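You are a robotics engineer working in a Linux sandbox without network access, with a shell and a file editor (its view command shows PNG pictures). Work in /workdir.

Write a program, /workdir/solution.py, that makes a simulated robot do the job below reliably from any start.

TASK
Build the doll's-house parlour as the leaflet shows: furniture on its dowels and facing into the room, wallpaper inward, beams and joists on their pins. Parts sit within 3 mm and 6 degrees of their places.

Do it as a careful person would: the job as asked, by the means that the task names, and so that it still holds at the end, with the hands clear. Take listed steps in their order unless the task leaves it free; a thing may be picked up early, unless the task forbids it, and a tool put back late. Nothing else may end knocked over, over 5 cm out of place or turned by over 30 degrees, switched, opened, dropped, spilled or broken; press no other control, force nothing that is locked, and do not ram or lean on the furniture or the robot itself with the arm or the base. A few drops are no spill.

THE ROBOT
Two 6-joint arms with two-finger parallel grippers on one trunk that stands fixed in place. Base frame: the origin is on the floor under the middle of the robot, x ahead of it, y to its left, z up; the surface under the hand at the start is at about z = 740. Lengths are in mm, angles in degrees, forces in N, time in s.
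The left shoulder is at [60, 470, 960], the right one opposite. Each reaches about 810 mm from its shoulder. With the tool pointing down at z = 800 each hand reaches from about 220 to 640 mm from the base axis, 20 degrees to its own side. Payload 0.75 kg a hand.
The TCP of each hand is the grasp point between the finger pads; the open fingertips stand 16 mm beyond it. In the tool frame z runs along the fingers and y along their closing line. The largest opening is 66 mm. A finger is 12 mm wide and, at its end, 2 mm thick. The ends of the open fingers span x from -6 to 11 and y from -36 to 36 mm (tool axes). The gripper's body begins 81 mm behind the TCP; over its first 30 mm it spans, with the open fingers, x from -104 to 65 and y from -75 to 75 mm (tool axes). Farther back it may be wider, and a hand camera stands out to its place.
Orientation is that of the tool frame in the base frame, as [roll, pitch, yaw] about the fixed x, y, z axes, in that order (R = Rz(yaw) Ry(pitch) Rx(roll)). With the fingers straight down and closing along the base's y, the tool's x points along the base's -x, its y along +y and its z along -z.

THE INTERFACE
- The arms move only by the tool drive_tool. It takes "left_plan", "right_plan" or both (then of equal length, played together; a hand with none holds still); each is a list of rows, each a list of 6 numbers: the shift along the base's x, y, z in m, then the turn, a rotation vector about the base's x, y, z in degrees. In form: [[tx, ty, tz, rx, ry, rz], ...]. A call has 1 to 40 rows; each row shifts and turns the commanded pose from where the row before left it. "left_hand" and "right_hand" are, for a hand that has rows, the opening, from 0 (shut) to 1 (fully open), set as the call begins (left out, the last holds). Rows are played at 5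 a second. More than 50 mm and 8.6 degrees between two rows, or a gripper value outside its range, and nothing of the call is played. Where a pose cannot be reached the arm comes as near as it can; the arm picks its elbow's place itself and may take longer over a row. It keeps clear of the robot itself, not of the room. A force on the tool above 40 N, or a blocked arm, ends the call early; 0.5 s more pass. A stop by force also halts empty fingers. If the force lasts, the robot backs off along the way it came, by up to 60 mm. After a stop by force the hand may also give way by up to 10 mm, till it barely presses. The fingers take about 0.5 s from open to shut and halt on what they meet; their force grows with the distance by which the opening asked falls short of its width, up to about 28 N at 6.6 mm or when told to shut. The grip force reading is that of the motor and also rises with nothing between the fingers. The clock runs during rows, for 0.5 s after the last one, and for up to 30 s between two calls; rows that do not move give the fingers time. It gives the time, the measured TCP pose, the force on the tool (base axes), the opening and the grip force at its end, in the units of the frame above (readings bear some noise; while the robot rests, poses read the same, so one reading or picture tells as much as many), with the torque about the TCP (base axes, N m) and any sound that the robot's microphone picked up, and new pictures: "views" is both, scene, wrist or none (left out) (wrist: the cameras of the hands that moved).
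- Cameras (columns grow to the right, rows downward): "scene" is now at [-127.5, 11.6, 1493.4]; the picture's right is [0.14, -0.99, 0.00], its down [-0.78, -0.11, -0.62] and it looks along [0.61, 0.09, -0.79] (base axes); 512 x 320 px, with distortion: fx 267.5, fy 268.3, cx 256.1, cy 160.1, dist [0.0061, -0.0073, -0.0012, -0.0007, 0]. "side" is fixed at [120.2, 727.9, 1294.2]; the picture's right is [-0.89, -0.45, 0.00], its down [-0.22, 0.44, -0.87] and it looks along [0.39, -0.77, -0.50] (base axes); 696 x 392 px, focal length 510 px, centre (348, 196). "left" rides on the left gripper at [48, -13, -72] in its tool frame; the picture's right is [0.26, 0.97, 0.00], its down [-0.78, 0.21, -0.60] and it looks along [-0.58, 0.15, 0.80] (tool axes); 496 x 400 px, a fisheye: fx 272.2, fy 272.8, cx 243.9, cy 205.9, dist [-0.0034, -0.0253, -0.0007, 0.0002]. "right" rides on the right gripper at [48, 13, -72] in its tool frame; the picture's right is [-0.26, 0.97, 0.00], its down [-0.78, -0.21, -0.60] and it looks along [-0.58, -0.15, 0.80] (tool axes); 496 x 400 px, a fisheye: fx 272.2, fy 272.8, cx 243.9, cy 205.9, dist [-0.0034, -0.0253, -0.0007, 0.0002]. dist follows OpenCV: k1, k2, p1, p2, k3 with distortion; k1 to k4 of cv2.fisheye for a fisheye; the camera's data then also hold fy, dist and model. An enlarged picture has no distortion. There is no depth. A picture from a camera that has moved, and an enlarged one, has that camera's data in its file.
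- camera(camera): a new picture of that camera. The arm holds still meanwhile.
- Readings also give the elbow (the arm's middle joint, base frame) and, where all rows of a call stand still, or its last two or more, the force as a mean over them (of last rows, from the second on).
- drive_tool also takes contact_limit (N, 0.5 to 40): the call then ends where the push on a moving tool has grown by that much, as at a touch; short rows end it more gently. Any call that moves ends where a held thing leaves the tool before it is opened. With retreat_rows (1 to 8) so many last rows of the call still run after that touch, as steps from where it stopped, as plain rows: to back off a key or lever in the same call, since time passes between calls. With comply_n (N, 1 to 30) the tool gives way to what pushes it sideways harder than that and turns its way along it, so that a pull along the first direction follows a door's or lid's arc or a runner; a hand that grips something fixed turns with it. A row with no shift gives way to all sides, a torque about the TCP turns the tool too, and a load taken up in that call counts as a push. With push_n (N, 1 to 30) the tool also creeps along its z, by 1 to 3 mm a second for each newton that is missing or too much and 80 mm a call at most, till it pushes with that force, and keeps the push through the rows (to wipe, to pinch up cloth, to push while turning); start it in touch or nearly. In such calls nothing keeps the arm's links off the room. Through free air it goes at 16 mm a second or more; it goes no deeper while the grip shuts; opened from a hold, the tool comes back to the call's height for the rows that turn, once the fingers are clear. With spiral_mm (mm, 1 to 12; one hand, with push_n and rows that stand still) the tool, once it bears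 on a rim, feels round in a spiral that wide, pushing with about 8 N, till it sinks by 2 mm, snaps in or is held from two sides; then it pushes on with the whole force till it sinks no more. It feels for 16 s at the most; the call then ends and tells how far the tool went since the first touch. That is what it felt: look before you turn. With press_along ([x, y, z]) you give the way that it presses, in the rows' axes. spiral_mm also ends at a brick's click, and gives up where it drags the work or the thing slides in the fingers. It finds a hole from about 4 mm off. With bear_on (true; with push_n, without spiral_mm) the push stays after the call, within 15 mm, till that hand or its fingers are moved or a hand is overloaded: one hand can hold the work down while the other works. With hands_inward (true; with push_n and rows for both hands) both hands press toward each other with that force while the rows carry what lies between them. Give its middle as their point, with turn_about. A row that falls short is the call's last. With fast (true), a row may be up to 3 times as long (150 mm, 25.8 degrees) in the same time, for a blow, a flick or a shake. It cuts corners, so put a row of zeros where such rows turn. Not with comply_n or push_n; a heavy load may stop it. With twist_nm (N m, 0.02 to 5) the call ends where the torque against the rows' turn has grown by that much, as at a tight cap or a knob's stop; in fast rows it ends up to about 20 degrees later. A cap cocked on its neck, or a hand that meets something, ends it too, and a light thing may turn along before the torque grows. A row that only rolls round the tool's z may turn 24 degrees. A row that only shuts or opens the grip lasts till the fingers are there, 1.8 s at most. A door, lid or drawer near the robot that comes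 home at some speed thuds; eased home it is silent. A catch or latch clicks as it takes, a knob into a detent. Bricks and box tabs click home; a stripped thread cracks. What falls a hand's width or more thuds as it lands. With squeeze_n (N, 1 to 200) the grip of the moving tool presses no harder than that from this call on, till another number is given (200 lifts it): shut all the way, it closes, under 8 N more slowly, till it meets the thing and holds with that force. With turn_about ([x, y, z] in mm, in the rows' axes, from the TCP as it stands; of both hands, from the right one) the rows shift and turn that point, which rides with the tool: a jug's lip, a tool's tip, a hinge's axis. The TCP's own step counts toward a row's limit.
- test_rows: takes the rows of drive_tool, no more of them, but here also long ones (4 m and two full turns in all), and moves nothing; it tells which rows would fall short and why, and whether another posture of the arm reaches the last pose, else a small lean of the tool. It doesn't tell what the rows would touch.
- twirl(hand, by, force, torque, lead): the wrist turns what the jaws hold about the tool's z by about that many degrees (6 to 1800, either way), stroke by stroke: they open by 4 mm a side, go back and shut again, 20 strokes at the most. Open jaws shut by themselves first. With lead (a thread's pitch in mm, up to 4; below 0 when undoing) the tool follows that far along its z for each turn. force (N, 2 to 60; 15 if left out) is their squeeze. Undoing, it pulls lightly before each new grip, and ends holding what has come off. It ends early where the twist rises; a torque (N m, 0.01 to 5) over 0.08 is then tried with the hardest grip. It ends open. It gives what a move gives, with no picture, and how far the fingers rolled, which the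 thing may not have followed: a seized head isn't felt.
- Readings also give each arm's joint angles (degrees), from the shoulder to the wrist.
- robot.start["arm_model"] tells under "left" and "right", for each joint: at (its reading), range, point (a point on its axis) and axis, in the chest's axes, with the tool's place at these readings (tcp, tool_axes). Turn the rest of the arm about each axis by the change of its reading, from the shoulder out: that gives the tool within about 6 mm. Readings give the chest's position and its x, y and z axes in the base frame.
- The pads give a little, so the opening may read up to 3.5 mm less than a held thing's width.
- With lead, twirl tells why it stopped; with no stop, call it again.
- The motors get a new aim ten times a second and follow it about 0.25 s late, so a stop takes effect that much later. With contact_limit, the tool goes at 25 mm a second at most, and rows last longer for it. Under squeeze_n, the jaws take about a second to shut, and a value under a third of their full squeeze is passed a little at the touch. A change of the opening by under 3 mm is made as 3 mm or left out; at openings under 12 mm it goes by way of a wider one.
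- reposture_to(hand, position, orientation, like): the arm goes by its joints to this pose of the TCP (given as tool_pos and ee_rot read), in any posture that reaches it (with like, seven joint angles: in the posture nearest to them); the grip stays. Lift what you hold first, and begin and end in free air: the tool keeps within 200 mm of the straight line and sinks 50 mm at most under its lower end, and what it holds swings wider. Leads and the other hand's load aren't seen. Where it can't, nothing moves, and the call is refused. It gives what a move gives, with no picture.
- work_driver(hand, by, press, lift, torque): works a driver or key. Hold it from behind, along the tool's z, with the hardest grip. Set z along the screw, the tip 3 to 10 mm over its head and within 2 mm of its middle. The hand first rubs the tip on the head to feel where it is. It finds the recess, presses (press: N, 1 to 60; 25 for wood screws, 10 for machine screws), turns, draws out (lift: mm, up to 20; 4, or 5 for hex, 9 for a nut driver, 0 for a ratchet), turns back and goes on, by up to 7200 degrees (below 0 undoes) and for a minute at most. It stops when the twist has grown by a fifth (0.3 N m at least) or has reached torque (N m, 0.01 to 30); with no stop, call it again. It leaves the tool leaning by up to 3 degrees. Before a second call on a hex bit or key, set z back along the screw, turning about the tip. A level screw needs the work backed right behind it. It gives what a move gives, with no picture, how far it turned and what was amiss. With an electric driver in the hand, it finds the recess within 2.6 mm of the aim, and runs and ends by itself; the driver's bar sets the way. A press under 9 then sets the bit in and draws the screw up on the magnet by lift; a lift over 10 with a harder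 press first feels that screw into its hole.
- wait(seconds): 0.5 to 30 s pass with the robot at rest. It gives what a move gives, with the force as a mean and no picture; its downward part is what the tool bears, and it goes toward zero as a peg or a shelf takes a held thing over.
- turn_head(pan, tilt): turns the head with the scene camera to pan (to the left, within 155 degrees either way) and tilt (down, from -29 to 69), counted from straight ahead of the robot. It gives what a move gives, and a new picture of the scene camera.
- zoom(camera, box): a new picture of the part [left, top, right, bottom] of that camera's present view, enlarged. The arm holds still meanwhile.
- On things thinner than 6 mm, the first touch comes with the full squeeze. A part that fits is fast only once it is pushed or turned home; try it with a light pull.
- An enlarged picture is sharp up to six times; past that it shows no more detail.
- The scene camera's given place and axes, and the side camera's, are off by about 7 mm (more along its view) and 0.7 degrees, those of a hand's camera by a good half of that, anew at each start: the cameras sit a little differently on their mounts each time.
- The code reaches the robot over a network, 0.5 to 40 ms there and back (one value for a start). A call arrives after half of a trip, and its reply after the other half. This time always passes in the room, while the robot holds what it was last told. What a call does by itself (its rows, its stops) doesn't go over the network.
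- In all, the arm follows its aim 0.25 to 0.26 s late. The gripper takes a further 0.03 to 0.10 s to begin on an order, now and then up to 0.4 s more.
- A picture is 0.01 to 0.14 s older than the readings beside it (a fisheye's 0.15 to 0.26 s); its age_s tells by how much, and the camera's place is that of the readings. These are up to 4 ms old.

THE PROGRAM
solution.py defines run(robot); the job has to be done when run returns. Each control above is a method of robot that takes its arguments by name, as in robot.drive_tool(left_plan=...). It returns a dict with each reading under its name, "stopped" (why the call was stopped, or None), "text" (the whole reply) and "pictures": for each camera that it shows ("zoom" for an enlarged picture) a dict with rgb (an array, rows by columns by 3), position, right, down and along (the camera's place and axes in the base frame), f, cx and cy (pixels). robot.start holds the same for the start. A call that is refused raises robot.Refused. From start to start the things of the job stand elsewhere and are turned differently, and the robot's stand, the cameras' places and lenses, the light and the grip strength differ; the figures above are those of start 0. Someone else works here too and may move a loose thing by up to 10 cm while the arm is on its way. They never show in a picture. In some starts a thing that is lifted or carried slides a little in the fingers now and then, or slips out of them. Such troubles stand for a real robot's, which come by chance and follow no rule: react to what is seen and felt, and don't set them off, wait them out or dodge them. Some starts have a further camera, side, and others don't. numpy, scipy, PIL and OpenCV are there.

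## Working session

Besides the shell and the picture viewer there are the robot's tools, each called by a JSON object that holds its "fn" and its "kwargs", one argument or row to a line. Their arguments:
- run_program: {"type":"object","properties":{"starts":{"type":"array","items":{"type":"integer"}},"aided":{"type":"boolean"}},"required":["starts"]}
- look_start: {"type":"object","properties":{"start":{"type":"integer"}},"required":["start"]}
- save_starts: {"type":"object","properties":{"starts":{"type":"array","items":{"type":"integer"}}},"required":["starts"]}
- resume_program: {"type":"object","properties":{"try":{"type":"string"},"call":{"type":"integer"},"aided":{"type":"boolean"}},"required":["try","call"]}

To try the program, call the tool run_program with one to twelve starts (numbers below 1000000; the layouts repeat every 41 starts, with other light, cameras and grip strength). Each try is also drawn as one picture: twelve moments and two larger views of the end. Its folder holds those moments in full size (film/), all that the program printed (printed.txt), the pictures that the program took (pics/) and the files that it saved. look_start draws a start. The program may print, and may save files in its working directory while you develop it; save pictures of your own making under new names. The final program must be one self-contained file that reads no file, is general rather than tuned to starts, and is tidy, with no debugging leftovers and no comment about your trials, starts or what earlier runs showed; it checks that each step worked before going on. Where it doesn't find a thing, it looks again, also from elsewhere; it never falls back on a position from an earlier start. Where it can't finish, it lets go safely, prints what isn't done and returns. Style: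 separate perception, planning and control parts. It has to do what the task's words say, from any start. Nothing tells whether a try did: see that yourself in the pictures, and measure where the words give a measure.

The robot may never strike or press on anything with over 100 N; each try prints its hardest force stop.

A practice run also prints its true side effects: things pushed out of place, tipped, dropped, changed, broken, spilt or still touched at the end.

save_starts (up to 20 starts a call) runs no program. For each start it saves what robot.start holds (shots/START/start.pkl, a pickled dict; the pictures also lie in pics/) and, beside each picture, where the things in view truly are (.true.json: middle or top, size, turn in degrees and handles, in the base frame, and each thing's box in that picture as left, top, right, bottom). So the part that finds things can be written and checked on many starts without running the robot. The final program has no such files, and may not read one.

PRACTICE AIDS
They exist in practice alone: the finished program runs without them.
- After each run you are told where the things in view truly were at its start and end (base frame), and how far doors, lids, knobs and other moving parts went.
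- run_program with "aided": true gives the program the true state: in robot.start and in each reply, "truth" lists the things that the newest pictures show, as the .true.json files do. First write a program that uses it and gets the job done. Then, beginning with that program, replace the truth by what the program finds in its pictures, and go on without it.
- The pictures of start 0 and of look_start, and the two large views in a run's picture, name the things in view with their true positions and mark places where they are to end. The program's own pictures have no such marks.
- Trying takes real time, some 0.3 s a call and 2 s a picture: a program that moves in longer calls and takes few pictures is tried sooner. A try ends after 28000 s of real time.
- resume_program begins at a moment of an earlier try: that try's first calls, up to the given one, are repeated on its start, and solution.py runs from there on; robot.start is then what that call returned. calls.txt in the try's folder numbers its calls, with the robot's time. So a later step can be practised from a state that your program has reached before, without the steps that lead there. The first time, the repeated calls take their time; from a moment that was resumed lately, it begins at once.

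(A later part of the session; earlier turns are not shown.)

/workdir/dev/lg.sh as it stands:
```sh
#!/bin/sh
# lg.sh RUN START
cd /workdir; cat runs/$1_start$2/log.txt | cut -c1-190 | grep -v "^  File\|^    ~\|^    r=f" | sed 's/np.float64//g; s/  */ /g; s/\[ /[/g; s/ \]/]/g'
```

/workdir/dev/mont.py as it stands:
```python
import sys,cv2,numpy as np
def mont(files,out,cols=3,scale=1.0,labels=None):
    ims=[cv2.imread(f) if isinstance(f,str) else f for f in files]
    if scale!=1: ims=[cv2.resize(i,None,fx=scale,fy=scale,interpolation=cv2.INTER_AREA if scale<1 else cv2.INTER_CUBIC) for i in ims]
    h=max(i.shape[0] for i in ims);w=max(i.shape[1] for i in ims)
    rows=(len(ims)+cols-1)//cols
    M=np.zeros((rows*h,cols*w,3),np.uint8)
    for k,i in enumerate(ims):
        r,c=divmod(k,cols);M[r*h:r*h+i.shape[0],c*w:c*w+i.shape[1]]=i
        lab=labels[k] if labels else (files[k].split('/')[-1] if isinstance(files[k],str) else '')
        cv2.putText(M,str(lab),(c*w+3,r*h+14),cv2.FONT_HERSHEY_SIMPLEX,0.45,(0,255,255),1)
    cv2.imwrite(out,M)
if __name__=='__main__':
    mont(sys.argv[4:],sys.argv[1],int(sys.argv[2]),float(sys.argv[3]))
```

```bash
cd /workdir; for s in 0 3 2 14; do echo "== $s"; dev/lg.sh 026 $s | grep "SLIDE\|PRINT\|SEARCH.*c[0-9][0-9][0-9]\|SEARCH.*c[2-9][0-9]$\|TEXT\|SPYERR\|False" | cut -c1-140 | head -30; done
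```

```text
== 0
 SLIDE fireplace tool axes [1.27 0.49 -0.74 1.34 5.41 -0.6] down [0.74 0.01 0.68] c58
 TEXT ['right hand out of reach, approached as far as the arm can: row 15 (row 15: the arm would meet the other arm; short by 5.0 mm and 0.0
PRINT Trying again: the right arm fell short
 ENGAGE clock False [0.95 2.16 7.12 0.37 -0.63 0.22] e0 s0 l0 c172
 ENGAGE clock False [2.24 2.48 6.65 0.42 -0.7 0.44] e0 s0 l0 c180
 SLIDE table tool axes [2.72 0.11 1.03 -0.2 -1.13 -0.34] down [0.65 -0. 0.76] c213
 SLIDE post tool axes [0.28 0.33 5.16 1.12 2.09 0.89] down [0.31 0.01 0.95] c374
 SLIDE post tool axes [-1.27 -0.09 -4.8 0.19 -0.06 1.34] down [0.34 -0. 0.94] c376
PRINT [] c713 cpu 315 wall 2083
== 3
PRINT Trying again: the table is not where it was
 SEARCH table (array([-180. , -14.9, 16.5]), 'lean 0 yaw 7') c144
PRINT Trying again: the table is not where it was
 SEARCH table (array([-180. , -14.9, 16.5]), 'lean 0 yaw -1') c157
PRINT Trying again: the table does not show in the right hand
 SLIDE table tool axes [-0.04 -0.12 -0.19 2.24 2.9 2.2] down [-0.75 -0.05 0.66] c172
 SLIDE table tool axes [2.19 0.24 0.52 -1.85 25.15 -1.79] down [-0.72 -0.1 0.69] c178
 SLIDE post tool axes [2.65 -2.1 -3.07 -1.17 -3.37 -1.31] down [0.77 -0.01 0.64] c240
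 SLIDE post tool axes [0.27 0.77 -3.04 0.4 22.79 -0.77] down [0.77 0.05 0.63] c243
 SLIDE post tool axes [-4.03 0.07 5.27 -2.01 -4.69 -0.95] down [0.93 -0.04 0.37] c246
 SLIDE post tool axes [-4. -0.51 -3.23 5.25 24.54 0.98] down [0.93 0.02 0.37] c249
PRINT Trying again: the post has shifted in the fingers
 SLIDE post tool axes [1.99 2. -2.49 -2.86 -2.71 0.66] down [-0.63 0.61 0.48] c257
 SLIDE post tool axes [-3.4 -0.2 0.09 -1.26 0.51 -1.33] down [0.65 -0. 0.76] c385
 SLIDE long wall tool axes [1.51 -0.36 2.79 -0.73 1.33 -0.37] down [0.75 0.4 0.53] c420
 SLIDE long wall tool axes [1.06 0.14 1.16 0.11 4.74 -0.27] down [0.5 -0. 0.86] c433
 SLIDE door wall tool axes [1.77 -0.62 2.52 -0.51 -0.2 -0.08] down [0.49 -0.01 0.87] c518
 SLIDE beam tool axes [1.67 0.06 -1.88 -0.44 0.3 0.11] down [0.01 -0. 1.] c585
PRINT [] c669 cpu 338 wall 1922
== 2
PRINT Trying again: the dresser lies otherwise than was thought
 SLIDE dresser tool axes [0.15 -0.18 0.42 -0.59 -4.29 -0.24] down [-0.6 0.62 0.5] c84
 SLIDE post tool axes [1.21 0.31 5.14 -1.23 -0.59 -3.36] down [0.38 -0.01 0.92] c227
 SLIDE long wall tool axes [-9.31 0.11 7.18 0.26 -0.93 0.2] down [-0.77 -0.04 0.63] c357
 SLIDE long wall tool axes [1.48 0.14 6.27 -0.47 -1.47 -0.15] down [-0.64 0.48 0.6] c362
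 SLIDE long wall tool axes [-7.07 -2.37 5.54 -0.3 -9.62 -1.17] down [-0.65 -0.47 0.6] c371
PRINT Trying again: the long wall does not show in the right hand
 SLIDE long wall tool axes [6.76 1.46 -8.39 -0.24 6.67 0.83] down [-0.77 0.01 0.64] c382
 SLIDE long wall tool axes [3.36 0.65 3.47 0.21 0.09 -0.08] down [-0.69 0.01 0.73] c384
 SLIDE long wall tool axes [4.38 -0.17 2.96 -0.04 -0.04 -0.08] down [-0.68 0.01 0.73] c386
PRINT Trying again: the long wall has shifted in the fingers
 SLIDE window wall tool axes [-1.7 0.15 2.12 0.19 -1.96 0.24] down [-0.49 -0. 0.87] c429
 SLIDE window wall tool axes [0.92 -0.46 -2.38 -0.61 3.42 0.02] down [-0.52 -0.01 0.86] c435
 SLIDE door wall tool axes [-1.92 -0.16 -1.8 -0.01 1.11 0.16] down [0.59 -0.19 0.78] c475
 SLIDE door wall tool axes [3.01 0.11 3.05 -0.04 -1.97 0.14] down [0.51 0. 0.86] c479
 SLIDE door wall tool axes [0.07 -0.15 2.5 -0.31 0.18 -0.61] down [0.48 0. 0.88] c481
 SLIDE door wall tool axes [-0.41 0.21 -3.36 0.09 1.09 0.16] down [0.48 0. 0.88] c485
 SLIDE joist tool axes [5.68 -0.05 4.33 0.16 5.57 -0.87] down [0.76 -0. 0.65] c576
 SLIDE joist tool axes [-5.02 -0.25 -4.99 -0.54 -5.78 0.18] down [0.82 -0.03 0.58] c582
PRINT [] c627 cpu 333 wall 1785
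== 14
 SLIDE dresser tool axes [3.13 0.08 0.96 0.15 -5.33 0.4] down [0.94 -0. 0.35] c107
 SLIDE dresser tool axes [1.47 0.34 -3.01 0.42 -3.19 -0.11] down [0.9 0. 0.44] c109
 ENGAGE dresser False [2.86 1.38 6.31 -0.22 -0.62 0.19] e0 s0 l0 c121
 ENGAGE clock False [0.83 1.07 6.63 0. -0.41 0.53] e0 s0 l0 c167
 ENGAGE clock False [2.3 1.99 6.55 0.42 -0.81 0.32] e0 s0 l0 c176
 ENGAGE clock False [2.13 2.4 6.52 0.17 -0.44 0.46] e0 s0 l0 c185
 ENGAGE clock False [2.23 1.52 6.59 0.48 -0.83 0.] e0 s0 l0 c192
 ENGAGE clock False [1.19 0.82 6.38 0.2 -0.34 -0.18] e0 s0 l0 c201
PRINT Trying again: the table does not show in the left hand
PRINT Trying again: the table does not show in the left hand
PRINT Trying again: the table does not show in the left hand
PRINT Trying again: the table does not show in the left hand
PRINT Trying again: the table does not show in the left hand
PRINT Trying again: the table does not show in the left hand
PRINT Trying again: the table does not show in the left hand
PRINT Stopped: the table does not show in the left hand
PRINT ['table', 'armchair', 'post', 'post', 'post', 'post', 'long wall', 'window wall', 'door wall', 'beam', 'beam', 'joist', 'joist'] c267 
```

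```bash
cd /workdir && dev/lg.sh 026 14 | sed -n '/PART table/,/RECOVER/p' | cut -c1-170;  dev/lg.sh 026 3 | sed -n '/PART table/,/PART armchair/p' | grep -v "glide\|open\|look" | cut -c1-150 | head -50
```

```text
PART table c217 cpu 84 wall 640
 score joist [-36. -275. 12.] head 0.00
 score joist [6. -276. 12.] head 0.00
 score beam [53. -345. 15.] head 0.00
 score armchair [-120. -442. 7.] head 0.00
 score long wall [96. 272. 54.] head 0.00
 plan table 4.9 ['l w42 at[0 0 26] tilt20 az-82'] 1.8s
 travel l err [-2.39 -0.74 2.37 0.21 0.25 -0.29] q [52. 50. 60. 13. 55. 143.] t 424 c224
 look l [-0.5 0.79 -1.53 0.18 0.28 0.1] sd [0.38 0.26 0.17 0.09 0.13 0.05]
 measure#125 table d [-0.09 0.22 0.09 -0.12 -0.18 0.43] ('sh 0.69', [67, 37]) [0.22 0.2 0.35 0.63 0.68 1.49] at [-159.25 -70.84 0.11] lean 0.0 yaw -5.6
 locate table free 0.33 2 d [-0.09 0.22 0.09 -0.12 -0.18 0.43]
 glide l by [3.6 -6.5 -19.6] err [2.05 1.5 -0.54 0.12 -0.3 -0.01] F [-2.7 3.1 0.1] op 56.0
 measure#126 table d [0.18 0.04 -0.03 0.04 -0.48 1.06] ('sh 0.69', [81]) [0.26 0.21 0.35 0.51 0.84 1.12] at [-159.06 -70.8 0.08] lean 0.5 yaw -4.6
 glide l by [-1.2 -5.9 -13.3] err [1.31 -1.29 0.8 -0.27 -0.33 0.05] F [2.3 -2.5 -1.6] op 56.0
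 measure#127 table d [-0.04 -0.2 -0.03 -0.17 0.03 -0.28] ('sh 0.75', [92]) [0.21 0.19 0.26 0.36 0.57 0.89] at [-159.1 -71. 0.05] lean 0.4 yaw -4.8
 open l 0 -> 40.6 grip 22.8 F [-0.2 1. -0.1]
 open l 0 -> 40.6 grip 23.1 F [-0.4 0.1 -0.1]
 closed left 42.0 40.6 c229
 glide l by [-0.3 1.3 31.8] err [-0.48 -0.02 -1.76 -0.05 0.02 0.08] F [1. -0.9 -0.2] op 40.6
 measure#128 table d [-0.22 1.81 -0.89 0.51 -0.02 -0.16] ('sh 0.73', [64]) [0.28 0.35 0.8 1.28 0.81 0.93] at [-159.41 -68.3 29.74] lean 0.5 yaw -4.7
 measure#129 table d [0.06 3.32 -0.46 3.96 -1.01 -0.25] ('sh 0.60', [57]) [0.26 0.3 0.8 0.99 0.73 0.95] at [-158.47 -70.41 30.49] lean 5.1 yaw -4.8
 measure#130 table d [-1.29 3.19 2.47 4.53 3.01 1.83] ('sh 0.57', [58]) [0.29 0.25 0.78 0.87 0.9 0.88] at [-162.77 -54.69 36.] lean 32.7 yaw -0.4
 measure#131 table d [-0.45 -0.09 1.18 -4.88 -1.16 -0.1] ('sh 0.62', [55]) [0.36 0.42 0.79 1.56 1.17 0.99] at [-161.06 -62.59 27.84] lean 11.6 yaw -4.3
 locate table held -0.27 2 d [-0.22 1.81 -0.89 0.51 -0.02 -0.16]
PRINT Trying again: the table does not show in the left hand
RECOVER c231
PART table c126 cpu 86 wall 412
 plan table 4.8 ['r w42 at[0 0 26] tilt20 az-84'] 2.1s
 score table [-180. -15. 16.] wrist -0.59
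 travel r err [1.97 0.75 -0.17 0.05 0.15 0.11] q [62. 34. 91. -10. 71. -26.] t 262 c132
 measure#97 table d [-0.22 -0.28 0.12 0.01 -0.12 0.26] ('sh 0.66', [67, 15]) [0.22 0.24 0.46 0.76 0.68 1.55] at [-180.26 -15.28 0.11] lean 0.2 yaw 7.1
 locate table free 0.03 2 d [-0.22 -0.28 0.12 0.01 -0.12 0.26]
PRINT Trying again: the table is not where it was
RECOVER c133
 measure#98 table d [1.64 1.43 0.04 0.07 0.16 0.57] ('sh 0.73', [82]) [0.43 0.3 0.69 0.43 0.43 2.16] at [-180.03 -14.89 0.04] lean 0.2 yaw 6.9
 measure#99 table d [2.31 -0.59 0.3 -1.6 -2.2 0.42] ('sh 0.45', [58]) [0.45 0.31 0.69 0.43 0.63 2.4] at [-166.48 -19.46 33.31] lean 177.3 yaw -173.2
 measure#100 table d [0. 0. 0. 0. 0. 0.] None None at [-195.55 -11.75 13.54] lean 72.5 yaw -154.3
 measure#101 table d [0. 0. 0. 0. 0. 0.] None None at [-165.74 -35.42 13.56] lean 74.6 yaw -36.9
 measure#102 table d [2.99 0.62 0.17 -0.58 -0.53 3.57] ('sh 0.35', [47]) [0.45 0.29 0.69 0.52 1.75 0.66] at [-172.65 -36.44 12.85] lean 74.3 yaw -111.
 SEARCH table (array([-180. , -14.9, 16.5]), 'lean 0 yaw 7') c144
 plan table 4.8 ['r w42 at[0 0 26] tilt20 az-84'] 2.4s
 score table [-180. -15. 17.] wrist -0.05
 travel r err [1.87 -0.72 -0.87 0.28 0.15 -0.01] q [62. 34. 92. -10. 71. -26.] t 285 c147
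 measure#103 table d [-0.11 -0.5 -0.04 0.03 -0.08 -0.82] ('sh 0.66', [67, 15]) [0.22 0.24 0.47 0.75 0.7 1.54] at [-180.14 -15.39 0.] lean 0.1 yaw 6.1
 locate table free 0.05 2 d [-0.11 -0.5 -0.04 0.03 -0.08 -0.82]
PRINT Trying again: the table is not where it was
RECOVER c148
 measure#104 table d [0.06 -0.48 0.01 0.1 0.21 -0.58] ('sh 0.73', [81]) [0.44 0.29 0.69 0.41 0.43 2.16] at [-180.03 -14.89 0.01] lean 0.2 yaw -0.6
 measure#105 table d [2.85 -0.74 0.33 -1.65 -2.53 0.03] ('sh 0.50', [61]) [0.44 0.32 0.69 0.4 0.59 2.4] at [-166.65 -19.5 33.33] lean 177.0 yaw -173.6
 measure#106 table d [0. 0. 0. 0. 0. 0.] None None at [-174.83 -37.15 13.38] lean 74.5 yaw -56.9
 measure#107 table d [-1.67 -0.69 0.11 -0.53 -0.42 -3.95] ('sh 0.35', [46]) [0.45 0.3 0.69 0.63 1.58 0.63] at [-170.96 -36.24 13.67] lean 75.2 yaw -46
 measure#108 table d [0. 0. 0. 0. 0. 0.] None None at [-195.24 -8.65 13.43] lean 73.8 yaw 96.5
 SEARCH table (array([-180. , -14.9, 16.5]), 'lean 0 yaw -1') c157
 plan table 4.8 ['r w42 at[0 0 26] tilt20 az-91'] 2.7s
 score table [-180. -15. 17.] wrist 0.14
 travel r err [1.02 -0.89 0.64 -0.06 0.08 -0.1] q [61. 35. 90. -8. 73. -21.] t 302 c160
 measure#109 table d [-0.21 -0.41 -0.21 0.11 0.17 0.] ('sh 0.71', [72, 36]) [0.21 0.21 0.42 0.63 0.57 1.44] at [-180.23 -15.3 -0.2] lean 0.4 yaw -0.6
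 locate table free 0.47 2 d [-0.21 -0.41 -0.21 0.11 0.17 0.]
 measure#110 table d [0.04 -0.14 -0.02 0.01 0. -0.4] ('sh 0.63', [74]) [0.27 0.26 0.35 0.51 0.92 1.15] at [-180.2 -15.44 -0.22] lean 0.4 yaw -1.0
 measure#111 table d [0.19 0.14 0.01 0.01 -0.18 -0.06] ('sh 0.72', [90]) [0.2 0.23 0.26 0.36 0.6 0.89] at [-180.01 -15.3 -0.21] lean 0.3 yaw -1.0
 closed right 42.0 38.8 c165
 measure#112 table d [1.08 -0.73 1.21 0.05 -1.9 -0.12] ('sh 0.80', [71]) [0.27 0.44 0.8 1.35 0.86 0.9] at [-178.5 -15.24 30.87] lean 1.6 yaw -0.9
 measure#113 table d [1.66 0.76 2.59 1.11 -2.51 -1.17] ('sh 0.59', [59]) [0.25 0.32 0.8 1.01 0.91 0.91] at [-177.75 -2.08 35.4] lean 29.6 yaw -2.0
 measure#114 table d [0. 0. 0. 0. 0. 0.] None None at [-179.74 -23.86 24.96] lean 16.6 yaw -0.8
 locate table held -0.16 2 d [1.83 12.43 5.74 29.1 -3.12 -0.69]
PRINT Trying again: the table does not show in the right hand
RECOVER c167
 score joist [6. -276. 12.] head 0.00
 score beam [54. -275. 17.] head 0.00
 score beam [103. -275. 17.] head 0.00
 plan table 3.2 ['r w42 at[-1 -2 23] tilt20 az-92'] 1.5s
 fit table [-18. 32. 18.] c170
 travel r err [0.39 1.49 -1.26 0.02 0.02 0.07] q [61. 51. 72. -51. 72. -62.] t 322 c171
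 measure#115 table d [1.56 0.69 0.09 1.22 -4.08 0.37] ('sh 0.76', [67]) [0.43 0.28 0.81 0.91 1.28 0.9] at [-18.85 34.24 34.13] lean 4.1 yaw 60.0
 measure#116 table d [-0.22 -0.11 -0.8 -0.34 -0.96 0.19] ('sh 0.40', [38]) [0.32 0.32 0.92 1.04 0.77 1.04] at [-23.37 35.09 23.73] lean 7.4 yaw 59.3
 measure#117 table d [-0.46 0.77 3.02 -1.82 -4.08 0.27] ('sh 0.72', [63]) [0.64 0.45 0.83 1.72 2.48 0.94] at [-11.19 28.39 33.56] lean 21.1 yaw 60.6
```

```bash
cd /workdir && python3 dev/mont.py v/a.png 2 0.5 runs/026_start14/ov/12[58].jpg runs/026_start3/ov/{097,112}.jpg; ls runs/026_start3/pics | sed -n '100,106p'; dev/lg.sh 026 3 | grep "locate" | awk '{print $2,$3,$4,$5,$6}' | tr '\n' ';'
```

```text
074_zoom.png
075_zoom.json
075_zoom.png
076_right.json
076_right.png
078_zoom.json
078_zoom.png
fireplace free 4.72 2 d;fireplace held 4.16 2 d;fireplace held 1.54 2 d;fireplace held 2.06 3 d;fireplace held 1.98 3 d;fireplace held 1.97 3 d;fireplace free 3.91 3 d;dresser free 1.36 2 d;dresser held 0.55 2 d;dresser held 1.11 2 d;dresser held 1.41 3 d;dresser held 1.36 3 d;dresser held 1.23 3 d;dresser free 2.55 3 d;clock free 1.77 2 d;clock held 0.90 2 d;clock held 0.79 2 d;clock held 0.87 2 d;clock held 0.97 3 d;clock held 0.99 3 d;clock held 0.97 3 d;clock free 2.37 3 d;table free 0.03 2 d;table free 0.05 2 d;table free 0.47 2 d;table held -0.16 2 d;table held 0.87 2 d;table held 0.64 2 d;table held 0.86 3 d;table held 0.00 3 d;table held 0.04 3 d;table free 1.75 3 d;armchair free 3.08 2 d;armchair held 2.38 2 d;armchair held 1.79 2 d;armchair held 2.92 3 d;armchair held 2.75 3 d;armchair held 2.76 3 d;armchair free 3.60 3 d;post free 1.10 2 d;post held 0.96 2 d;post held 1.00 2 d;post held 0.78 2 d;post held 1.22 2 d;post held 1.62 3 d;post held 2.34 3 d;post held 1.46 3 d;post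 held 1.22 3 d;post held 1.37 2 d;post held 2.20 3 d;post held 2.20 3 d;post held 1.75 3 d;post free 2.61 3 d;post free 1.51 2 d;post held 1.01 2 d;post held 1.00 2 d;post held 1.16 3 d;post held 1.12 3 d;post held 0.93 3 d;post free 2.23 3 d;post free 1.98 2 d;post held 1.12 2 d;post held 0.88 2 d;post held 1.16 3 d;post held 1.14 3 d;post held 1.10 3 d;post free 2.19 3 d;post free 1.64 2 d;post held 1.46 2 d;post held 1.39 2 d;post held 1.80 3 d;post held 1.73 3 d;post held 1.46 3 d;post free 2.66 3 d;long wall free 2.23 2;long wall held 1.68 2;long wall held 2.68 3;long wall held 2.95 3;long wall held 1.29 2;long wall held 1.35 2;long wall held 4.28 3;long wall held 4.01 3;long wall held 1.68 3;long wall free 2.25 3;window wall free 2.49 2;window wall held 1.93 2;window wall held 0.33 2;window wall held 0.32 2;window wall held 1.49 3;window wall held 1.43 3;window wall held 0.46 3;window wall free 1.20 3;door wall free 2.56 2;door wall held 2.29 2;door wall held 2.34 3;door wall held 2.73 3;door wall held 1.45 2;door wall held 3.23 3;door wall held 3.27 3;door wall held 1.87 3;door wall free 2.93 3;beam free 1.33 2 d;beam held 1.00 2 d;beam held 0.91 2 d;beam held 1.18 3 d;beam held 1.11 3 d;beam held 0.87 3 d;beam free 1.02 3 d;beam free 1.23 2 d;beam held 1.06 2 d;beam held 0.96 2 d;beam held 0.83 2 d;beam held 1.22 3 d;beam held 1.22 3 d;beam held 1.09 3 d;beam free 1.50 3 d;joist free 1.67 2 d;joist held 0.77 2 d;joist held 0.73 2 d;joist held 1.16 3 d;joist held 1.21 3 d;joist held 1.22 3 d;joist free 1.61 3 d;joist free 1.69 2 d;joist held 0.96 2 d;joist held 0.79 2 d;joist held 1.17 3 d;joist held 1.29 3 d;joist held 1.16 3 d;joist free 1.71 3 d;
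```

View /workdir/v/a.png

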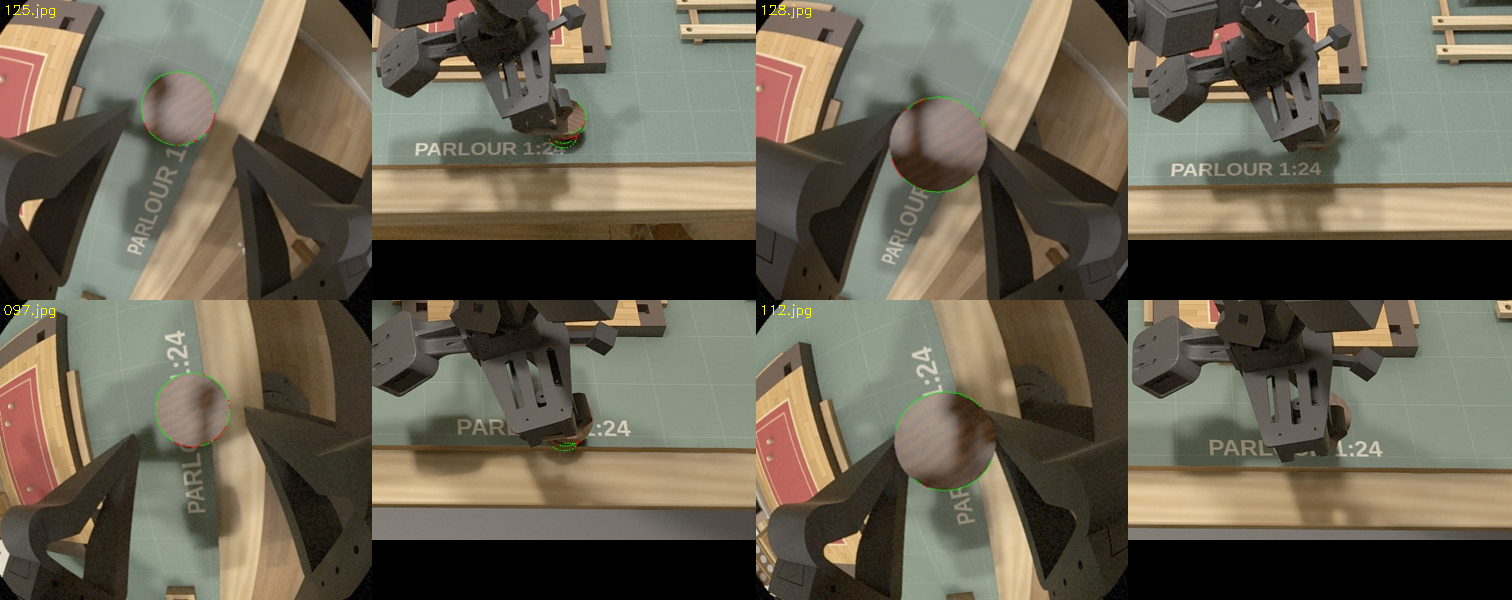

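```bash
cd /workdir; ls; wc -l src/*.py; ls runs | tail -20; df -h . | tail -1; cat build.sh
```

```text
build.sh
dev
pics
runs
shots
solution.py
src
start0
v
   186 src/00_head.py
   176 src/10_models.py
   101 src/15_arm.py
   312 src/20_vision.py
    79 src/22_reckon.py
    58 src/23_world.py
    33 src/24_kit.py
   188 src/25_search.py
   108 src/26_eyes.py
   125 src/27_finder.py
   135 src/30_paths.py
   154 src/31_grasps.py
   352 src/33_plans.py
   119 src/40_hand.py
    88 src/42_moves.py
   214 src/44_job.py
   161 src/46_build.py
  2589 total
021_start24
022_start1
022_start11
022_start14
022_start17
022_start2
022_start25
022_start28
022_start3
022_start7
022_start8
023_start0
023_start24
024_start0
026_start0
026_start14
026_start2
026_start3
026_start7
026_start9
/dev/vda        252G  4.8G   77G   6% /
#!/bin/sh
# build.sh [dev files]: concatenate the sources (and dev add-ons) into solution.py
cd /workdir; cat src/*.py "$@" > solution.py
```

```bash
cd /workdir; cat src/00_head.py src/10_models.py src/15_arm.py
```

```text
"""Build the doll's-house parlour with two arms.

The file has four parts: geometry and models, perception, planning and control.
Lengths are in mm and angles in degrees; a pose is a 4 x 4 matrix.
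"""
import contextlib
import copy
import itertools

import cv2
import numpy as np
from scipy.ndimage import gaussian_filter1d, maximum_filter1d
from scipy.spatial import ConvexHull
from scipy.spatial.transform import Rotation

# ======================================================================================
# Geometry
# ======================================================================================

X, Y, Z = np.eye(3)


def unit(v):
    v = np.asarray(v, float)
    return v / np.maximum(np.linalg.norm(v, axis=-1, keepdims=True), 1e-12)


def turn(vector):
    """Rotation matrix of a rotation vector in degrees."""
    return cv2.Rodrigues(np.radians(np.asarray(vector, float)))[0]


def turn_vector(matrix):
    return Rotation.from_matrix(matrix[:3, :3]).as_rotvec(degrees=True)


def pose(position=(0, 0, 0), rotation=None):
    T = np.eye(4)
    T[:3, 3] = position
    if rotation is not None:
        T[:3, :3] = rotation
    return T


def upright(x, y, z, yaw):
    return pose((x, y, z), turn(yaw * Z))


def inverse(T):
    return pose(-T[:3, :3].T @ T[:3, 3], T[:3, :3].T)


def apply(T, points):
    return np.asarray(points, float) @ T[:3, :3].T + T[:3, 3]


def shifted(T, by):
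    return pose(T[:3, 3] + by, T[:3, :3])


def motion(twist, pivot):
    """The rigid motion that turns by twist[3:] about pivot and shifts by twist[:3]."""
    R = turn(twist[3:])
    return pose(pivot + twist[:3] - R @ pivot, R)


def twist_of(M, pivot):
    return np.r_[apply(M, pivot) - pivot, turn_vector(M)]


def gap(A, B):
    """Shift and turn, in the outer frame, that lead from pose A to pose B."""
    return np.r_[B[:3, 3] - A[:3, 3], turn_vector(B[:3, :3] @ A[:3, :3].T)]


def blend(A, B, share):
    step = gap(A, B) * share
    return pose(A[:3, 3] + step[:3], turn(step[3:]) @ A[:3, :3])


def yaw_of(T):
    return np.degrees(np.arctan2(T[1, 0], T[0, 0]))


def lean_of(T):
    return np.degrees(np.arccos(np.clip(T[2, 2], -1, 1)))


def wrap(angle):
    return (angle + 180) % 360 - 180


def slab(z, xs, ys):
    return [(x, y, z) for x in xs for y in ys]


def brick(xs, ys, zs):
    return slab(zs[0], xs, ys) + slab(zs[1], xs, ys)


class Solid:
    """A convex piece of one colour. Trust says how well its edges match the real thing."""

    def __init__(self, points, colour, trust=1.0):
        self.points, self.colour, self.trust = np.asarray(points, float), colour, trust


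def box(xs, ys, zs, colour, trust=1.0):
    return Solid(list(itertools.product(xs, ys, zs)), colour, trust)


def lathe(x, y, profile, colour, trust=1.0, sides=12):
    """A round piece about an upright axis; profile lists (radius, height)."""
    a = np.arange(sides) * 2 * np.pi / sides
    grow = 2 / (1 + np.cos(np.pi / sides))
    return Solid([(x + grow * r * np.cos(t), y + grow * r * np.sin(t), z)
                  for r, z in profile for t in a], colour, trust)


def moved(solid, T):
    return Solid(apply(T, solid.points), solid.colour, solid.trust)


class Shape:
    """Convex solids and printed lines, laid out for ray casting, edge sampling and clearance tests."""

    def __init__(self, solids, lines=()):
        self.solids, self.lines = solids, np.array(lines, float).reshape(-1, 2, 3)
        self.points = np.vstack([s.points for s in solids])
        planes, owner, edges, volumes, first = [], [], [], [], 0
        for index, solid in enumerate(solids):
            hull = ConvexHull(solid.points)
            alike = np.abs(hull.equations[:, None] - hull.equations).max(-1) < 1e-5
            kept, face = np.unique(alike.argmax(1), return_inverse=True)
            for a, neighbours in enumerate(hull.neighbors):
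                for k, b in enumerate(neighbours):
                    if face[a] < face[b]:
                        ends = np.delete(hull.simplices[a], k) + first
                        edges.append((*ends, face[a] + len(owner), face[b] + len(owner)))
            planes.append(hull.equations[kept])
            volumes.append(hull.volume)
            owner += [index] * len(kept)
            first += len(solid.points)
        self.planes, self.owner, self.edges = np.vstack(planes), np.array(owner), np.array(edges)
        normals = self.planes[:, :3]
        self.creased = (normals[self.edges[:, 2]] * normals[self.edges[:, 3]]).sum(1) < 0.6
        self.colours = np.array([solids[i].colour for i in owner], float)
        self.trust = np.array([solids[i].trust for i in owner])
        self.low, self.high = self.points.min(0), self.points.max(0)
        self.middle = (self.low + self.high) / 2
        self.centre = np.average([s.points.mean(0) for s in solids], axis=0, weights=volumes)
        self.radius = np.linalg.norm(self.points - self.middle, axis=1).max()
        spans = [np.c_[s.points.min(0), s.points.max(0)] for s in solids]
        self.blocks = np.array([brick(*span) for span in spans if np.ptp(span, axis=1).min() > 0.6], float)

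    def cast(self, origin, rays):
        """For rays from one origin: one over the distance to the first hit (0: none), and its face."""
        height = self.planes[:, :3] @ origin + self.planes[:, 3]
        height[np.abs(height) < 1e-6] = 1e-6
        outside = np.bincount(self.owner, height > 0) > 0
        front = np.flatnonzero(height > 0)
        back = np.flatnonzero((height < 0) & outside[self.owner])
        if not len(front):
            return np.zeros(len(rays)), np.zeros(len(rays), int)
        slopes = (-self.planes[:, :3] / height[:, None]).astype(np.float32)
        rays = rays.T.astype(np.float32)
        entries = slopes[front] @ rays
        starts = np.flatnonzero(np.diff(self.owner[front], prepend=-1))
        enter = np.minimum.reduceat(entries, starts)
        leave = np.maximum.reduceat(slopes[back] @ rays,
                                    np.flatnonzero(np.diff(self.owner[back], prepend=-1)))
        enter[(enter <= leave) | (enter < 0)] = 0
        solid = np.flatnonzero(outside)[enter.argmax(0)]
        entries[self.owner[front][:, None] != solid] = np.inf
        return enter.max(0), front[entries.argmin(0)]


class Body:
    """A shape at a pose."""

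    def __init__(self, name, shape, at=None):
        self.name, self.shape, self.pose = name, shape, np.eye(4) if at is None else at

    @property
    def middle(self):
        return apply(self.pose, self.shape.middle)


# ======================================================================================
# Models. The kit frame has its origin under the middle of the parlour floor, on the mat,
# with x to the back of the room and y to its left. A part's own frame has x along its
# long side and its front towards -y, with the origin in the middle of its foot.
# ======================================================================================

GREEN, BENCH, PINE, OAK, DARK = (98, 128, 108), (180, 160, 106), (164, 138, 88), (202, 165, 90), (78, 70, 58)
RUG, CREAM, BLACK, DOWEL, WALNUT = (164, 71, 63), (215, 208, 148), (18, 17, 14), (205, 188, 130), (98, 71, 46)
PALE, WHITE, BLUE, RUBBER = (210, 196, 135), (220, 232, 208), (58, 77, 108), (30, 29, 26)

FLOOR_TOP, BENCH_TOP = 18.0, -10.0
MAT_X, MAT_Y = (-190.0, 130.0), (-400.0, 400.0)
BENCH_X, BENCH_Y = (-240.0, 560.0), 645.0
SOCKETS = [(x, y) for x in (65, -65) for y in (100, -100)]
POST_HEIGHT, WALL_HEIGHT, BEAM_HEIGHT = 110.0, 108.0, 9.5


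def both(size):
    return np.array([-size, size], float)


def peg(x, y, z, radius, height, trust):
    return lathe(x, y, [(radius, z), (radius, z + height - 1.3), (radius - 0.9, z + height)], DOWEL, trust)


def patch(x, y, z, radius, colour):
    return lathe(x, y, [(radius, z), (radius, z + 0.05)], colour, 0.4)


def dial(x, y, z, radius, colour):
    return moved(patch(0, 0, 0, radius, colour), pose((x, y, z), turn(90 * X)))


def cushion(xs, ys, zs, bevel=1.5):
    spans = [(min(s), max(s)) for s in (xs, ys, zs)]
    points = [p for k in range(3) for p in itertools.product(
        *[(low, high) if j == k else (low + bevel, high - bevel) for j, (low, high) in enumerate(spans)])]
    return Solid(points, BLUE, 0.6)


def mat_shape():
    lines = [[(x, MAT_Y[0], 0), (x, MAT_Y[1], 0)] for x in 50 * np.arange(-3, 4) - 30.55]
    lines += [[(MAT_X[0], y, 0), (MAT_X[1], y, 0)] for y in 50 * np.arange(-7, 8) - 0.42]
    return Shape([box((-190, 129.2), both(399.85), (-0.05, 0), GREEN),
                  box((-189.99, 129.19), both(399.84), (BENCH_TOP, -0.02), (150, 110, 60)),
                  box(BENCH_X, both(BENCH_Y), (-40, BENCH_TOP), BENCH, 1e-9)], lines)


DOWELS = [(52, 74), (52, 48), (52, 18), (52, -18), (53, -63), (-18, 32), (-8.84, -34.63), (-19.16, -49.37)]


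def floor_shape():
    top = FLOOR_TOP - 0.15
    solids = [box(both(83.1), both(118), (0, top), DARK), box(both(83.11), both(94.75), (top - 0.01, top + 0.02), OAK),
              box((-59.9, 19.8), (-76, 68.5), (top, top + 0.04), CREAM, 0.3),
              box((-58, 17.9), (-74.1, 66.6), (top, top + 0.06), RUG)]
    solids += [box(x + both(5.2), y + both(5.2), (top, top + 0.03), BLACK, 0.5) for x, y in SOCKETS]
    solids += [peg(x, y, top, 2.45, 6.6, 0.5) for x, y in DOWELS]
    for side in (-1, 1):
        solids += [box(side * np.array([84.1, 92]), both(60), (0, 7.5), PINE),
                   box(both(50), side * np.array([119, 127]), (0, 7.5), PINE)]
    border = [(x, y, top + 0.06) for x, y in ((-49.6, -65.7), (9.5, -65.7), (9.5, 58.2), (-49.6, 58.2))]
    return Shape(solids, [(border[k], border[k - 1]) for k in range(4)])


def wall_rack_shape():
    solids = []
    for x, side in itertools.product((-45.1, 24.8, 94.8), (-1, 1)):
        xs = x + side * np.array([3, 9.9])
        solids.append(box(xs, 272 + both(55.8), (0, 5.3), PINE))
        solids += [box(xs, 272 + end + both(3.8), (5.3, 17.3), PINE) for end in (-50, 50)]
    return Shape(solids)


FIXTURES = [Body("mat", mat_shape()), Body("floor", floor_shape()), Body("wall rack", wall_rack_shape()),
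            Body("post rack", Shape([box(-145 + both(16), 272 + both(96), (0, 14), PINE)])),
            Body("rails", Shape([box((-45, 113.9), y + both(3.9), (0, 7.8), PINE) for y in (-330, -220.3)]))]


def fireplace_shape():
    return Shape([box(both(28), both(8.95), (0, 8.2), WHITE), box(both(28), both(8.95), (48.2, 51.8), WHITE),
                  box(both(26), (-4.9, 8.94), (38.2, 48.2), WHITE), box(both(16), (6.4, 8.93), (8.2, 38.2), (36, 36, 32))]
                 + [box((16 * s, 26 * s), (-4.9, 8.94), (8.2, 38.2), WHITE) for s in (-1, 1)])


def dresser_shape():
    return Shape([box(both(23), both(8.9), (0, 36.1), PALE), box(both(23), (-1.8, 8.9), (36.1, 76.2), PALE),
                  box(both(23), (-4.85, 8.9), (76.2, 78.9), PALE),
                  box(both(22.9), (-1.82, -1.8), (36.1, 76.2), (125, 115, 75), 0.3)]
                 + [dial(x, -1.82, z, 5, WHITE) for x in (-14.5, 0, 14.5) for z in (47.5, 66)])


def clock_shape():
    return Shape([box(both(10.9), both(7.8), (0, 7.8), WALNUT), box(both(9.9), both(6.6), (7.8, 22), WALNUT),
                  box(both(7.4), (-5.2, 6.2), (22, 64.4), WALNUT), box(both(9.9), both(6.8), (64.4, 84.9), WALNUT),
                  dial(0, -6.8, 74.5, 7.6, WHITE)])


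def armchair_shape():
    return Shape([box(both(16.85), both(15.85), (0, 9.2), WALNUT), cushion(both(11), (-15.75, 9.2), (7.7, 18.6)),
                  cushion(both(16.8), (9.2, 15.8), (7.7, 43.85))]
                 + [cushion((11 * s, 16.8 * s), (-15.75, 9.2), (7.7, 27.9)) for s in (-1, 1)])


def table_shape():
    return Shape([lathe(0, 0, [(13.65, 0), (13.65, 7.9)], WALNUT, sides=24), lathe(0, 0, [(5.6, 7.9), (5.6, 26)], WALNUT),
                  lathe(0, 0, [(20.95, 26), (20.95, 33)], (108, 80, 56), sides=24)])


def post_shape():
    corners = [box((2.8 * a, 8.75 * a), (2.8 * b, 8.75 * b), (0, POST_HEIGHT + 0.01), WALNUT) for a in (-1, 1) for b in (-1, 1)]
    return Shape(corners + [box(both(4.85), both(4.85), (0, POST_HEIGHT), WALNUT, 0.3), peg(0, 0, POST_HEIGHT, 3, 11, 1),
                            box(both(4.8), both(4.8), (-11, 0), DOWEL)])


def wall_shape(half, paper, fittings):
    """A papered panel; fittings lists (half width, heights, how far proud, colour, trust)."""
    return Shape([box(both(half), both(2), (0, 107.6), PALE),
                  box(both(half + 0.01), (-2.02, -2), (32.9, 107.61), paper),
                  box(both(half + 0.01), (-2.02, -2), (-0.01, 32.9), (205, 215, 190))]
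                 + [box(both(w), (-2 - proud, -2), zs, colour, trust) for w, zs, proud, colour, trust in fittings])


def beam_shape():
    return Shape([box(both(108.8), both(9), (0, BEAM_HEIGHT), WALNUT)]
                 + [peg(x, 0, BEAM_HEIGHT, 2.35, 9.4, 0.6) for x in both(36)]
                 + [patch(x, 0, BEAM_HEIGHT, 3.6, (30, 24, 18)) for x in both(100)])


def joist_shape():
    return Shape([box(both(74), both(6.5), (0, 8.7), PALE)] + [patch(x, 0, 8.7, 2.95, (78, 66, 40)) for x in both(65)])


SHAPES = {
    "fireplace": fireplace_shape(), "dresser": dresser_shape(), "clock": clock_shape(),
    "armchair": armchair_shape(), "table": table_shape(), "post": post_shape(),
    "long wall": wall_shape(94.35, (232, 222, 128), [(17.8, (61.9, 87.6), 1.5, (200, 165, 65), 0.5),
                                                    (15.3, (64.4, 85.1), 1.52, (135, 175, 155), 0.4)]),
    "door wall": wall_shape(59.25, (215, 166, 152), [(18.8, (0.1, 82.5), 0.5, (102, 88, 62), 1)]),
    "window wall": wall_shape(59.25, (134, 177, 135), [(21.9, (34.2, 89.8), 1.5, WHITE, 1),
                                                      (18.9, (37.7, 86.3), 1.52, (125, 170, 195), 0.4)]),
    "beam": beam_shape(), "joist": joist_shape()}

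TURNS = {"table": 24, "post": 4, "beam": 2, "joist": 2}
SYMMETRIES = {kind: np.array([upright(0, 0, 0, 360 * k / TURNS.get(kind, 1)) for k in range(TURNS.get(kind, 1))])
              for kind in SHAPES}


class Book(dict):
    """A table whose entries are worked out when first asked for."""

    def __init__(self, make):
        super().__init__()
        self.make = make

    def __missing__(self, key):
        self[key] = self.make(key)
        return self[key]


def finger_shape(side, trust, grow=0.0):
    """One finger in the tool frame, with the hand shut."""
    wider = both(grow)
    tip = slab(16 + grow, wider + (-1.1, 8.9), wider + (-0.1, 1.4))
    knuckle = slab(-34, wider + (-18.7, 18.7), wider + (4.7, 23.4))
    root = (slab(-34.01, wider + (-19.7, 20.7), wider + (4.2, 25)) + slab(-46, wider + (-27, 30), wider + (4, 27))
            + slab(-56, wider + (-27, 30), wider + (4.5, 27)) + slab(-78, (-20, 20), wider + (5, 28)))
    return Shape([Solid(np.array(tip + knuckle) * (1, side, 1), RUBBER, trust),
                  Solid(np.array(root) * (1, side, 1), RUBBER, 0)])


FINGERS = {side: finger_shape(side, 1) for side in (-1, 1)}
FINGER_MASKS = {side: finger_shape(side, 0, 1.2) for side in (-1, 1)}
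FULL_OPENING = 66.0


# The arms. Joint angles q hold six values; all of these functions take stacks of them too.

SIDES = {"left": 1, "right": -1}
SHOULDER = np.array([60.0, 470.0, 960.0])
LINKS = np.array([(0, 0, 0), (59.5, 0, 300), (0, 0, 300), (0, 0, 0), (0, 0, 0), (0, 0, 199.8)])
UPPER_ARM, ELBOW_KINK = np.hypot(59.5, 300), np.degrees(np.arctan2(59.5, 300))
JOINT_LOW, JOINT_HIGH = np.array([-90, -60, 15, -172, 11, -172]), np.array([110, 70, 174, 172, 124, 172])


def spin(axis, angle):
    """Rotation matrices about the coordinate axis of that index."""
    angle = np.radians(angle)
    R = np.zeros(np.shape(angle) + (3, 3))
    a, b = (axis + 1) % 3, (axis + 2) % 3
    R[..., axis, axis] = 1
    R[..., a, a] = R[..., b, b] = np.cos(angle)
    R[..., b, a], R[..., a, b] = np.sin(angle), -np.sin(angle)
    return R


def link_poses(side, q):
    """Pose of each link at its far end, in the base frame; the last one is the tool's."""
    q = np.asarray(q, float)
    poses = np.tile(np.eye(4), q.shape + (1, 1))
    R, p = np.eye(3), SHOULDER * (1, side, 1)
    for j, axis in enumerate((2, 1, 1, 2, 1, 2)):
        R = R @ spin(axis, q[..., j] * (-side if axis == 2 else 1))
        p = p + R @ LINKS[j]
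        poses[..., j, :3, :3], poses[..., j, :3, 3] = R, p
    return poses


def forward(side, q):
    return link_poses(side, q)[..., 5, :, :]


def joint_axes(side, links):
    return np.array([-side * T[:3, 2] if j in (0, 3, 5) else T[:3, 1] for j, T in enumerate(links)])


def joint_motions(side, q, pivot):
    """The twist about pivot that one degree of each joint makes, as columns."""
    links = link_poses(side, q)
    axes, points = joint_axes(side, links), links[[0, 0, 1, 2, 3, 4], :3, 3]
    return np.c_[np.radians(np.cross(axes, pivot - points)), axes].T


def gravity_levers(side, q):
    """For each joint, the torque of a unit weight at unit distance along upper arm, forearm and hand."""
    links = link_poses(side, q)
    along = np.array([unit(links[1, :3, :3] @ LINKS[1]), links[2, :3, 2], links[5, :3, 2]])
    return joint_axes(side, links) @ np.cross(Z, along).T * (np.arange(6)[:, None] <= (1, 2, 4))


def backward(side, T):
    """Joint angles, with the elbow up, for tool poses; beyond reach the elbow comes out straight."""
    wrist = T[..., :3, 3] - LINKS[5, 2] * T[..., :3, 2] - SHOULDER * (1, side, 1)
    heading = np.degrees(np.arctan2(wrist[..., 1], wrist[..., 0]))
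    bend = np.arccos(np.clip(((wrist ** 2).sum(-1) - UPPER_ARM ** 2 - 300 ** 2) / (600 * UPPER_ARM), -1, 1))
    shoulder = np.degrees(np.arctan2(np.hypot(wrist[..., 0], wrist[..., 1]), wrist[..., 2])
                          - np.arctan2(300 * np.sin(bend), UPPER_ARM + 300 * np.cos(bend))) - ELBOW_KINK
    elbow = np.degrees(bend) + ELBOW_KINK
    M = np.swapaxes(spin(2, heading) @ spin(1, shoulder + elbow), -1, -2) @ T[..., :3, :3]
    hand = np.degrees([np.arctan2(M[..., 1, 2], M[..., 0, 2]), np.arccos(np.clip(M[..., 2, 2], -1, 1)),
                       np.arctan2(M[..., 2, 1], -M[..., 2, 0])])
    return np.stack([-side * heading, shoulder, elbow, -side * hand[0], hand[1], -side * hand[2]], -1)


def within_limits(q, margin=0.0):
    return ((q > JOINT_LOW + margin) & (q < JOINT_HIGH - margin)).all(-1)


def hand_pieces(side, opening):
    """Corners of the convex pieces of a hand, in the tool frame; the two finger ends come first."""
    tip = slab(16, (-1.5, 9.5), (0, 2)) + slab(-34, (-19, 19), (3, 23.5))
    root = brick((-27, 30), (4, 28), (-34, -78))
    fingers = [(np.array(piece) + (0, opening / 2, 0)) * (1, s, 1) for piece in (tip, root) for s in (-1, 1)]
    return np.array(fingers + [brick((-22, 30), both(77), (-77, -108)), brick((-120, -22), both(25), (-84, -140)),
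                               brick((30, 65), both(13) - 13 * side, (-69, -105)),
                               brick((-42, 32), both(32), (-108, -225))], float)


def hand_blocks(side, opening):
    """The same hand as boxes along the tool's axes, with its tapering fingers cut in slices."""
    pieces, cuts = hand_pieces(side, opening), (0, 0.12, 0.27, 0.48, 0.72, 1)
    return np.vstack([[np.vstack([p[:4] + share * (p[4:] - p[:4]) for share in ends])
                       for p in pieces[:2] for ends in zip(cuts, cuts[1:])], pieces[2:]])


FOREARM = np.array([brick(both(28), both(32), (25, -320))], float)
UPPER_LINK = np.array([slab(20, both(30), both(35)) + slab(-300, both(30) - 59.5, both(35))], float)


def arm_mask(pieces):
    return Shape([Solid(corners, RUBBER, 0) for corners in pieces])


PALM_MASKS = {side: arm_mask(hand_pieces(side, 0)[4:]) for side in (-1, 1)}
LINK_MASKS = {1: arm_mask(UPPER_LINK), 2: arm_mask(FOREARM)}
```

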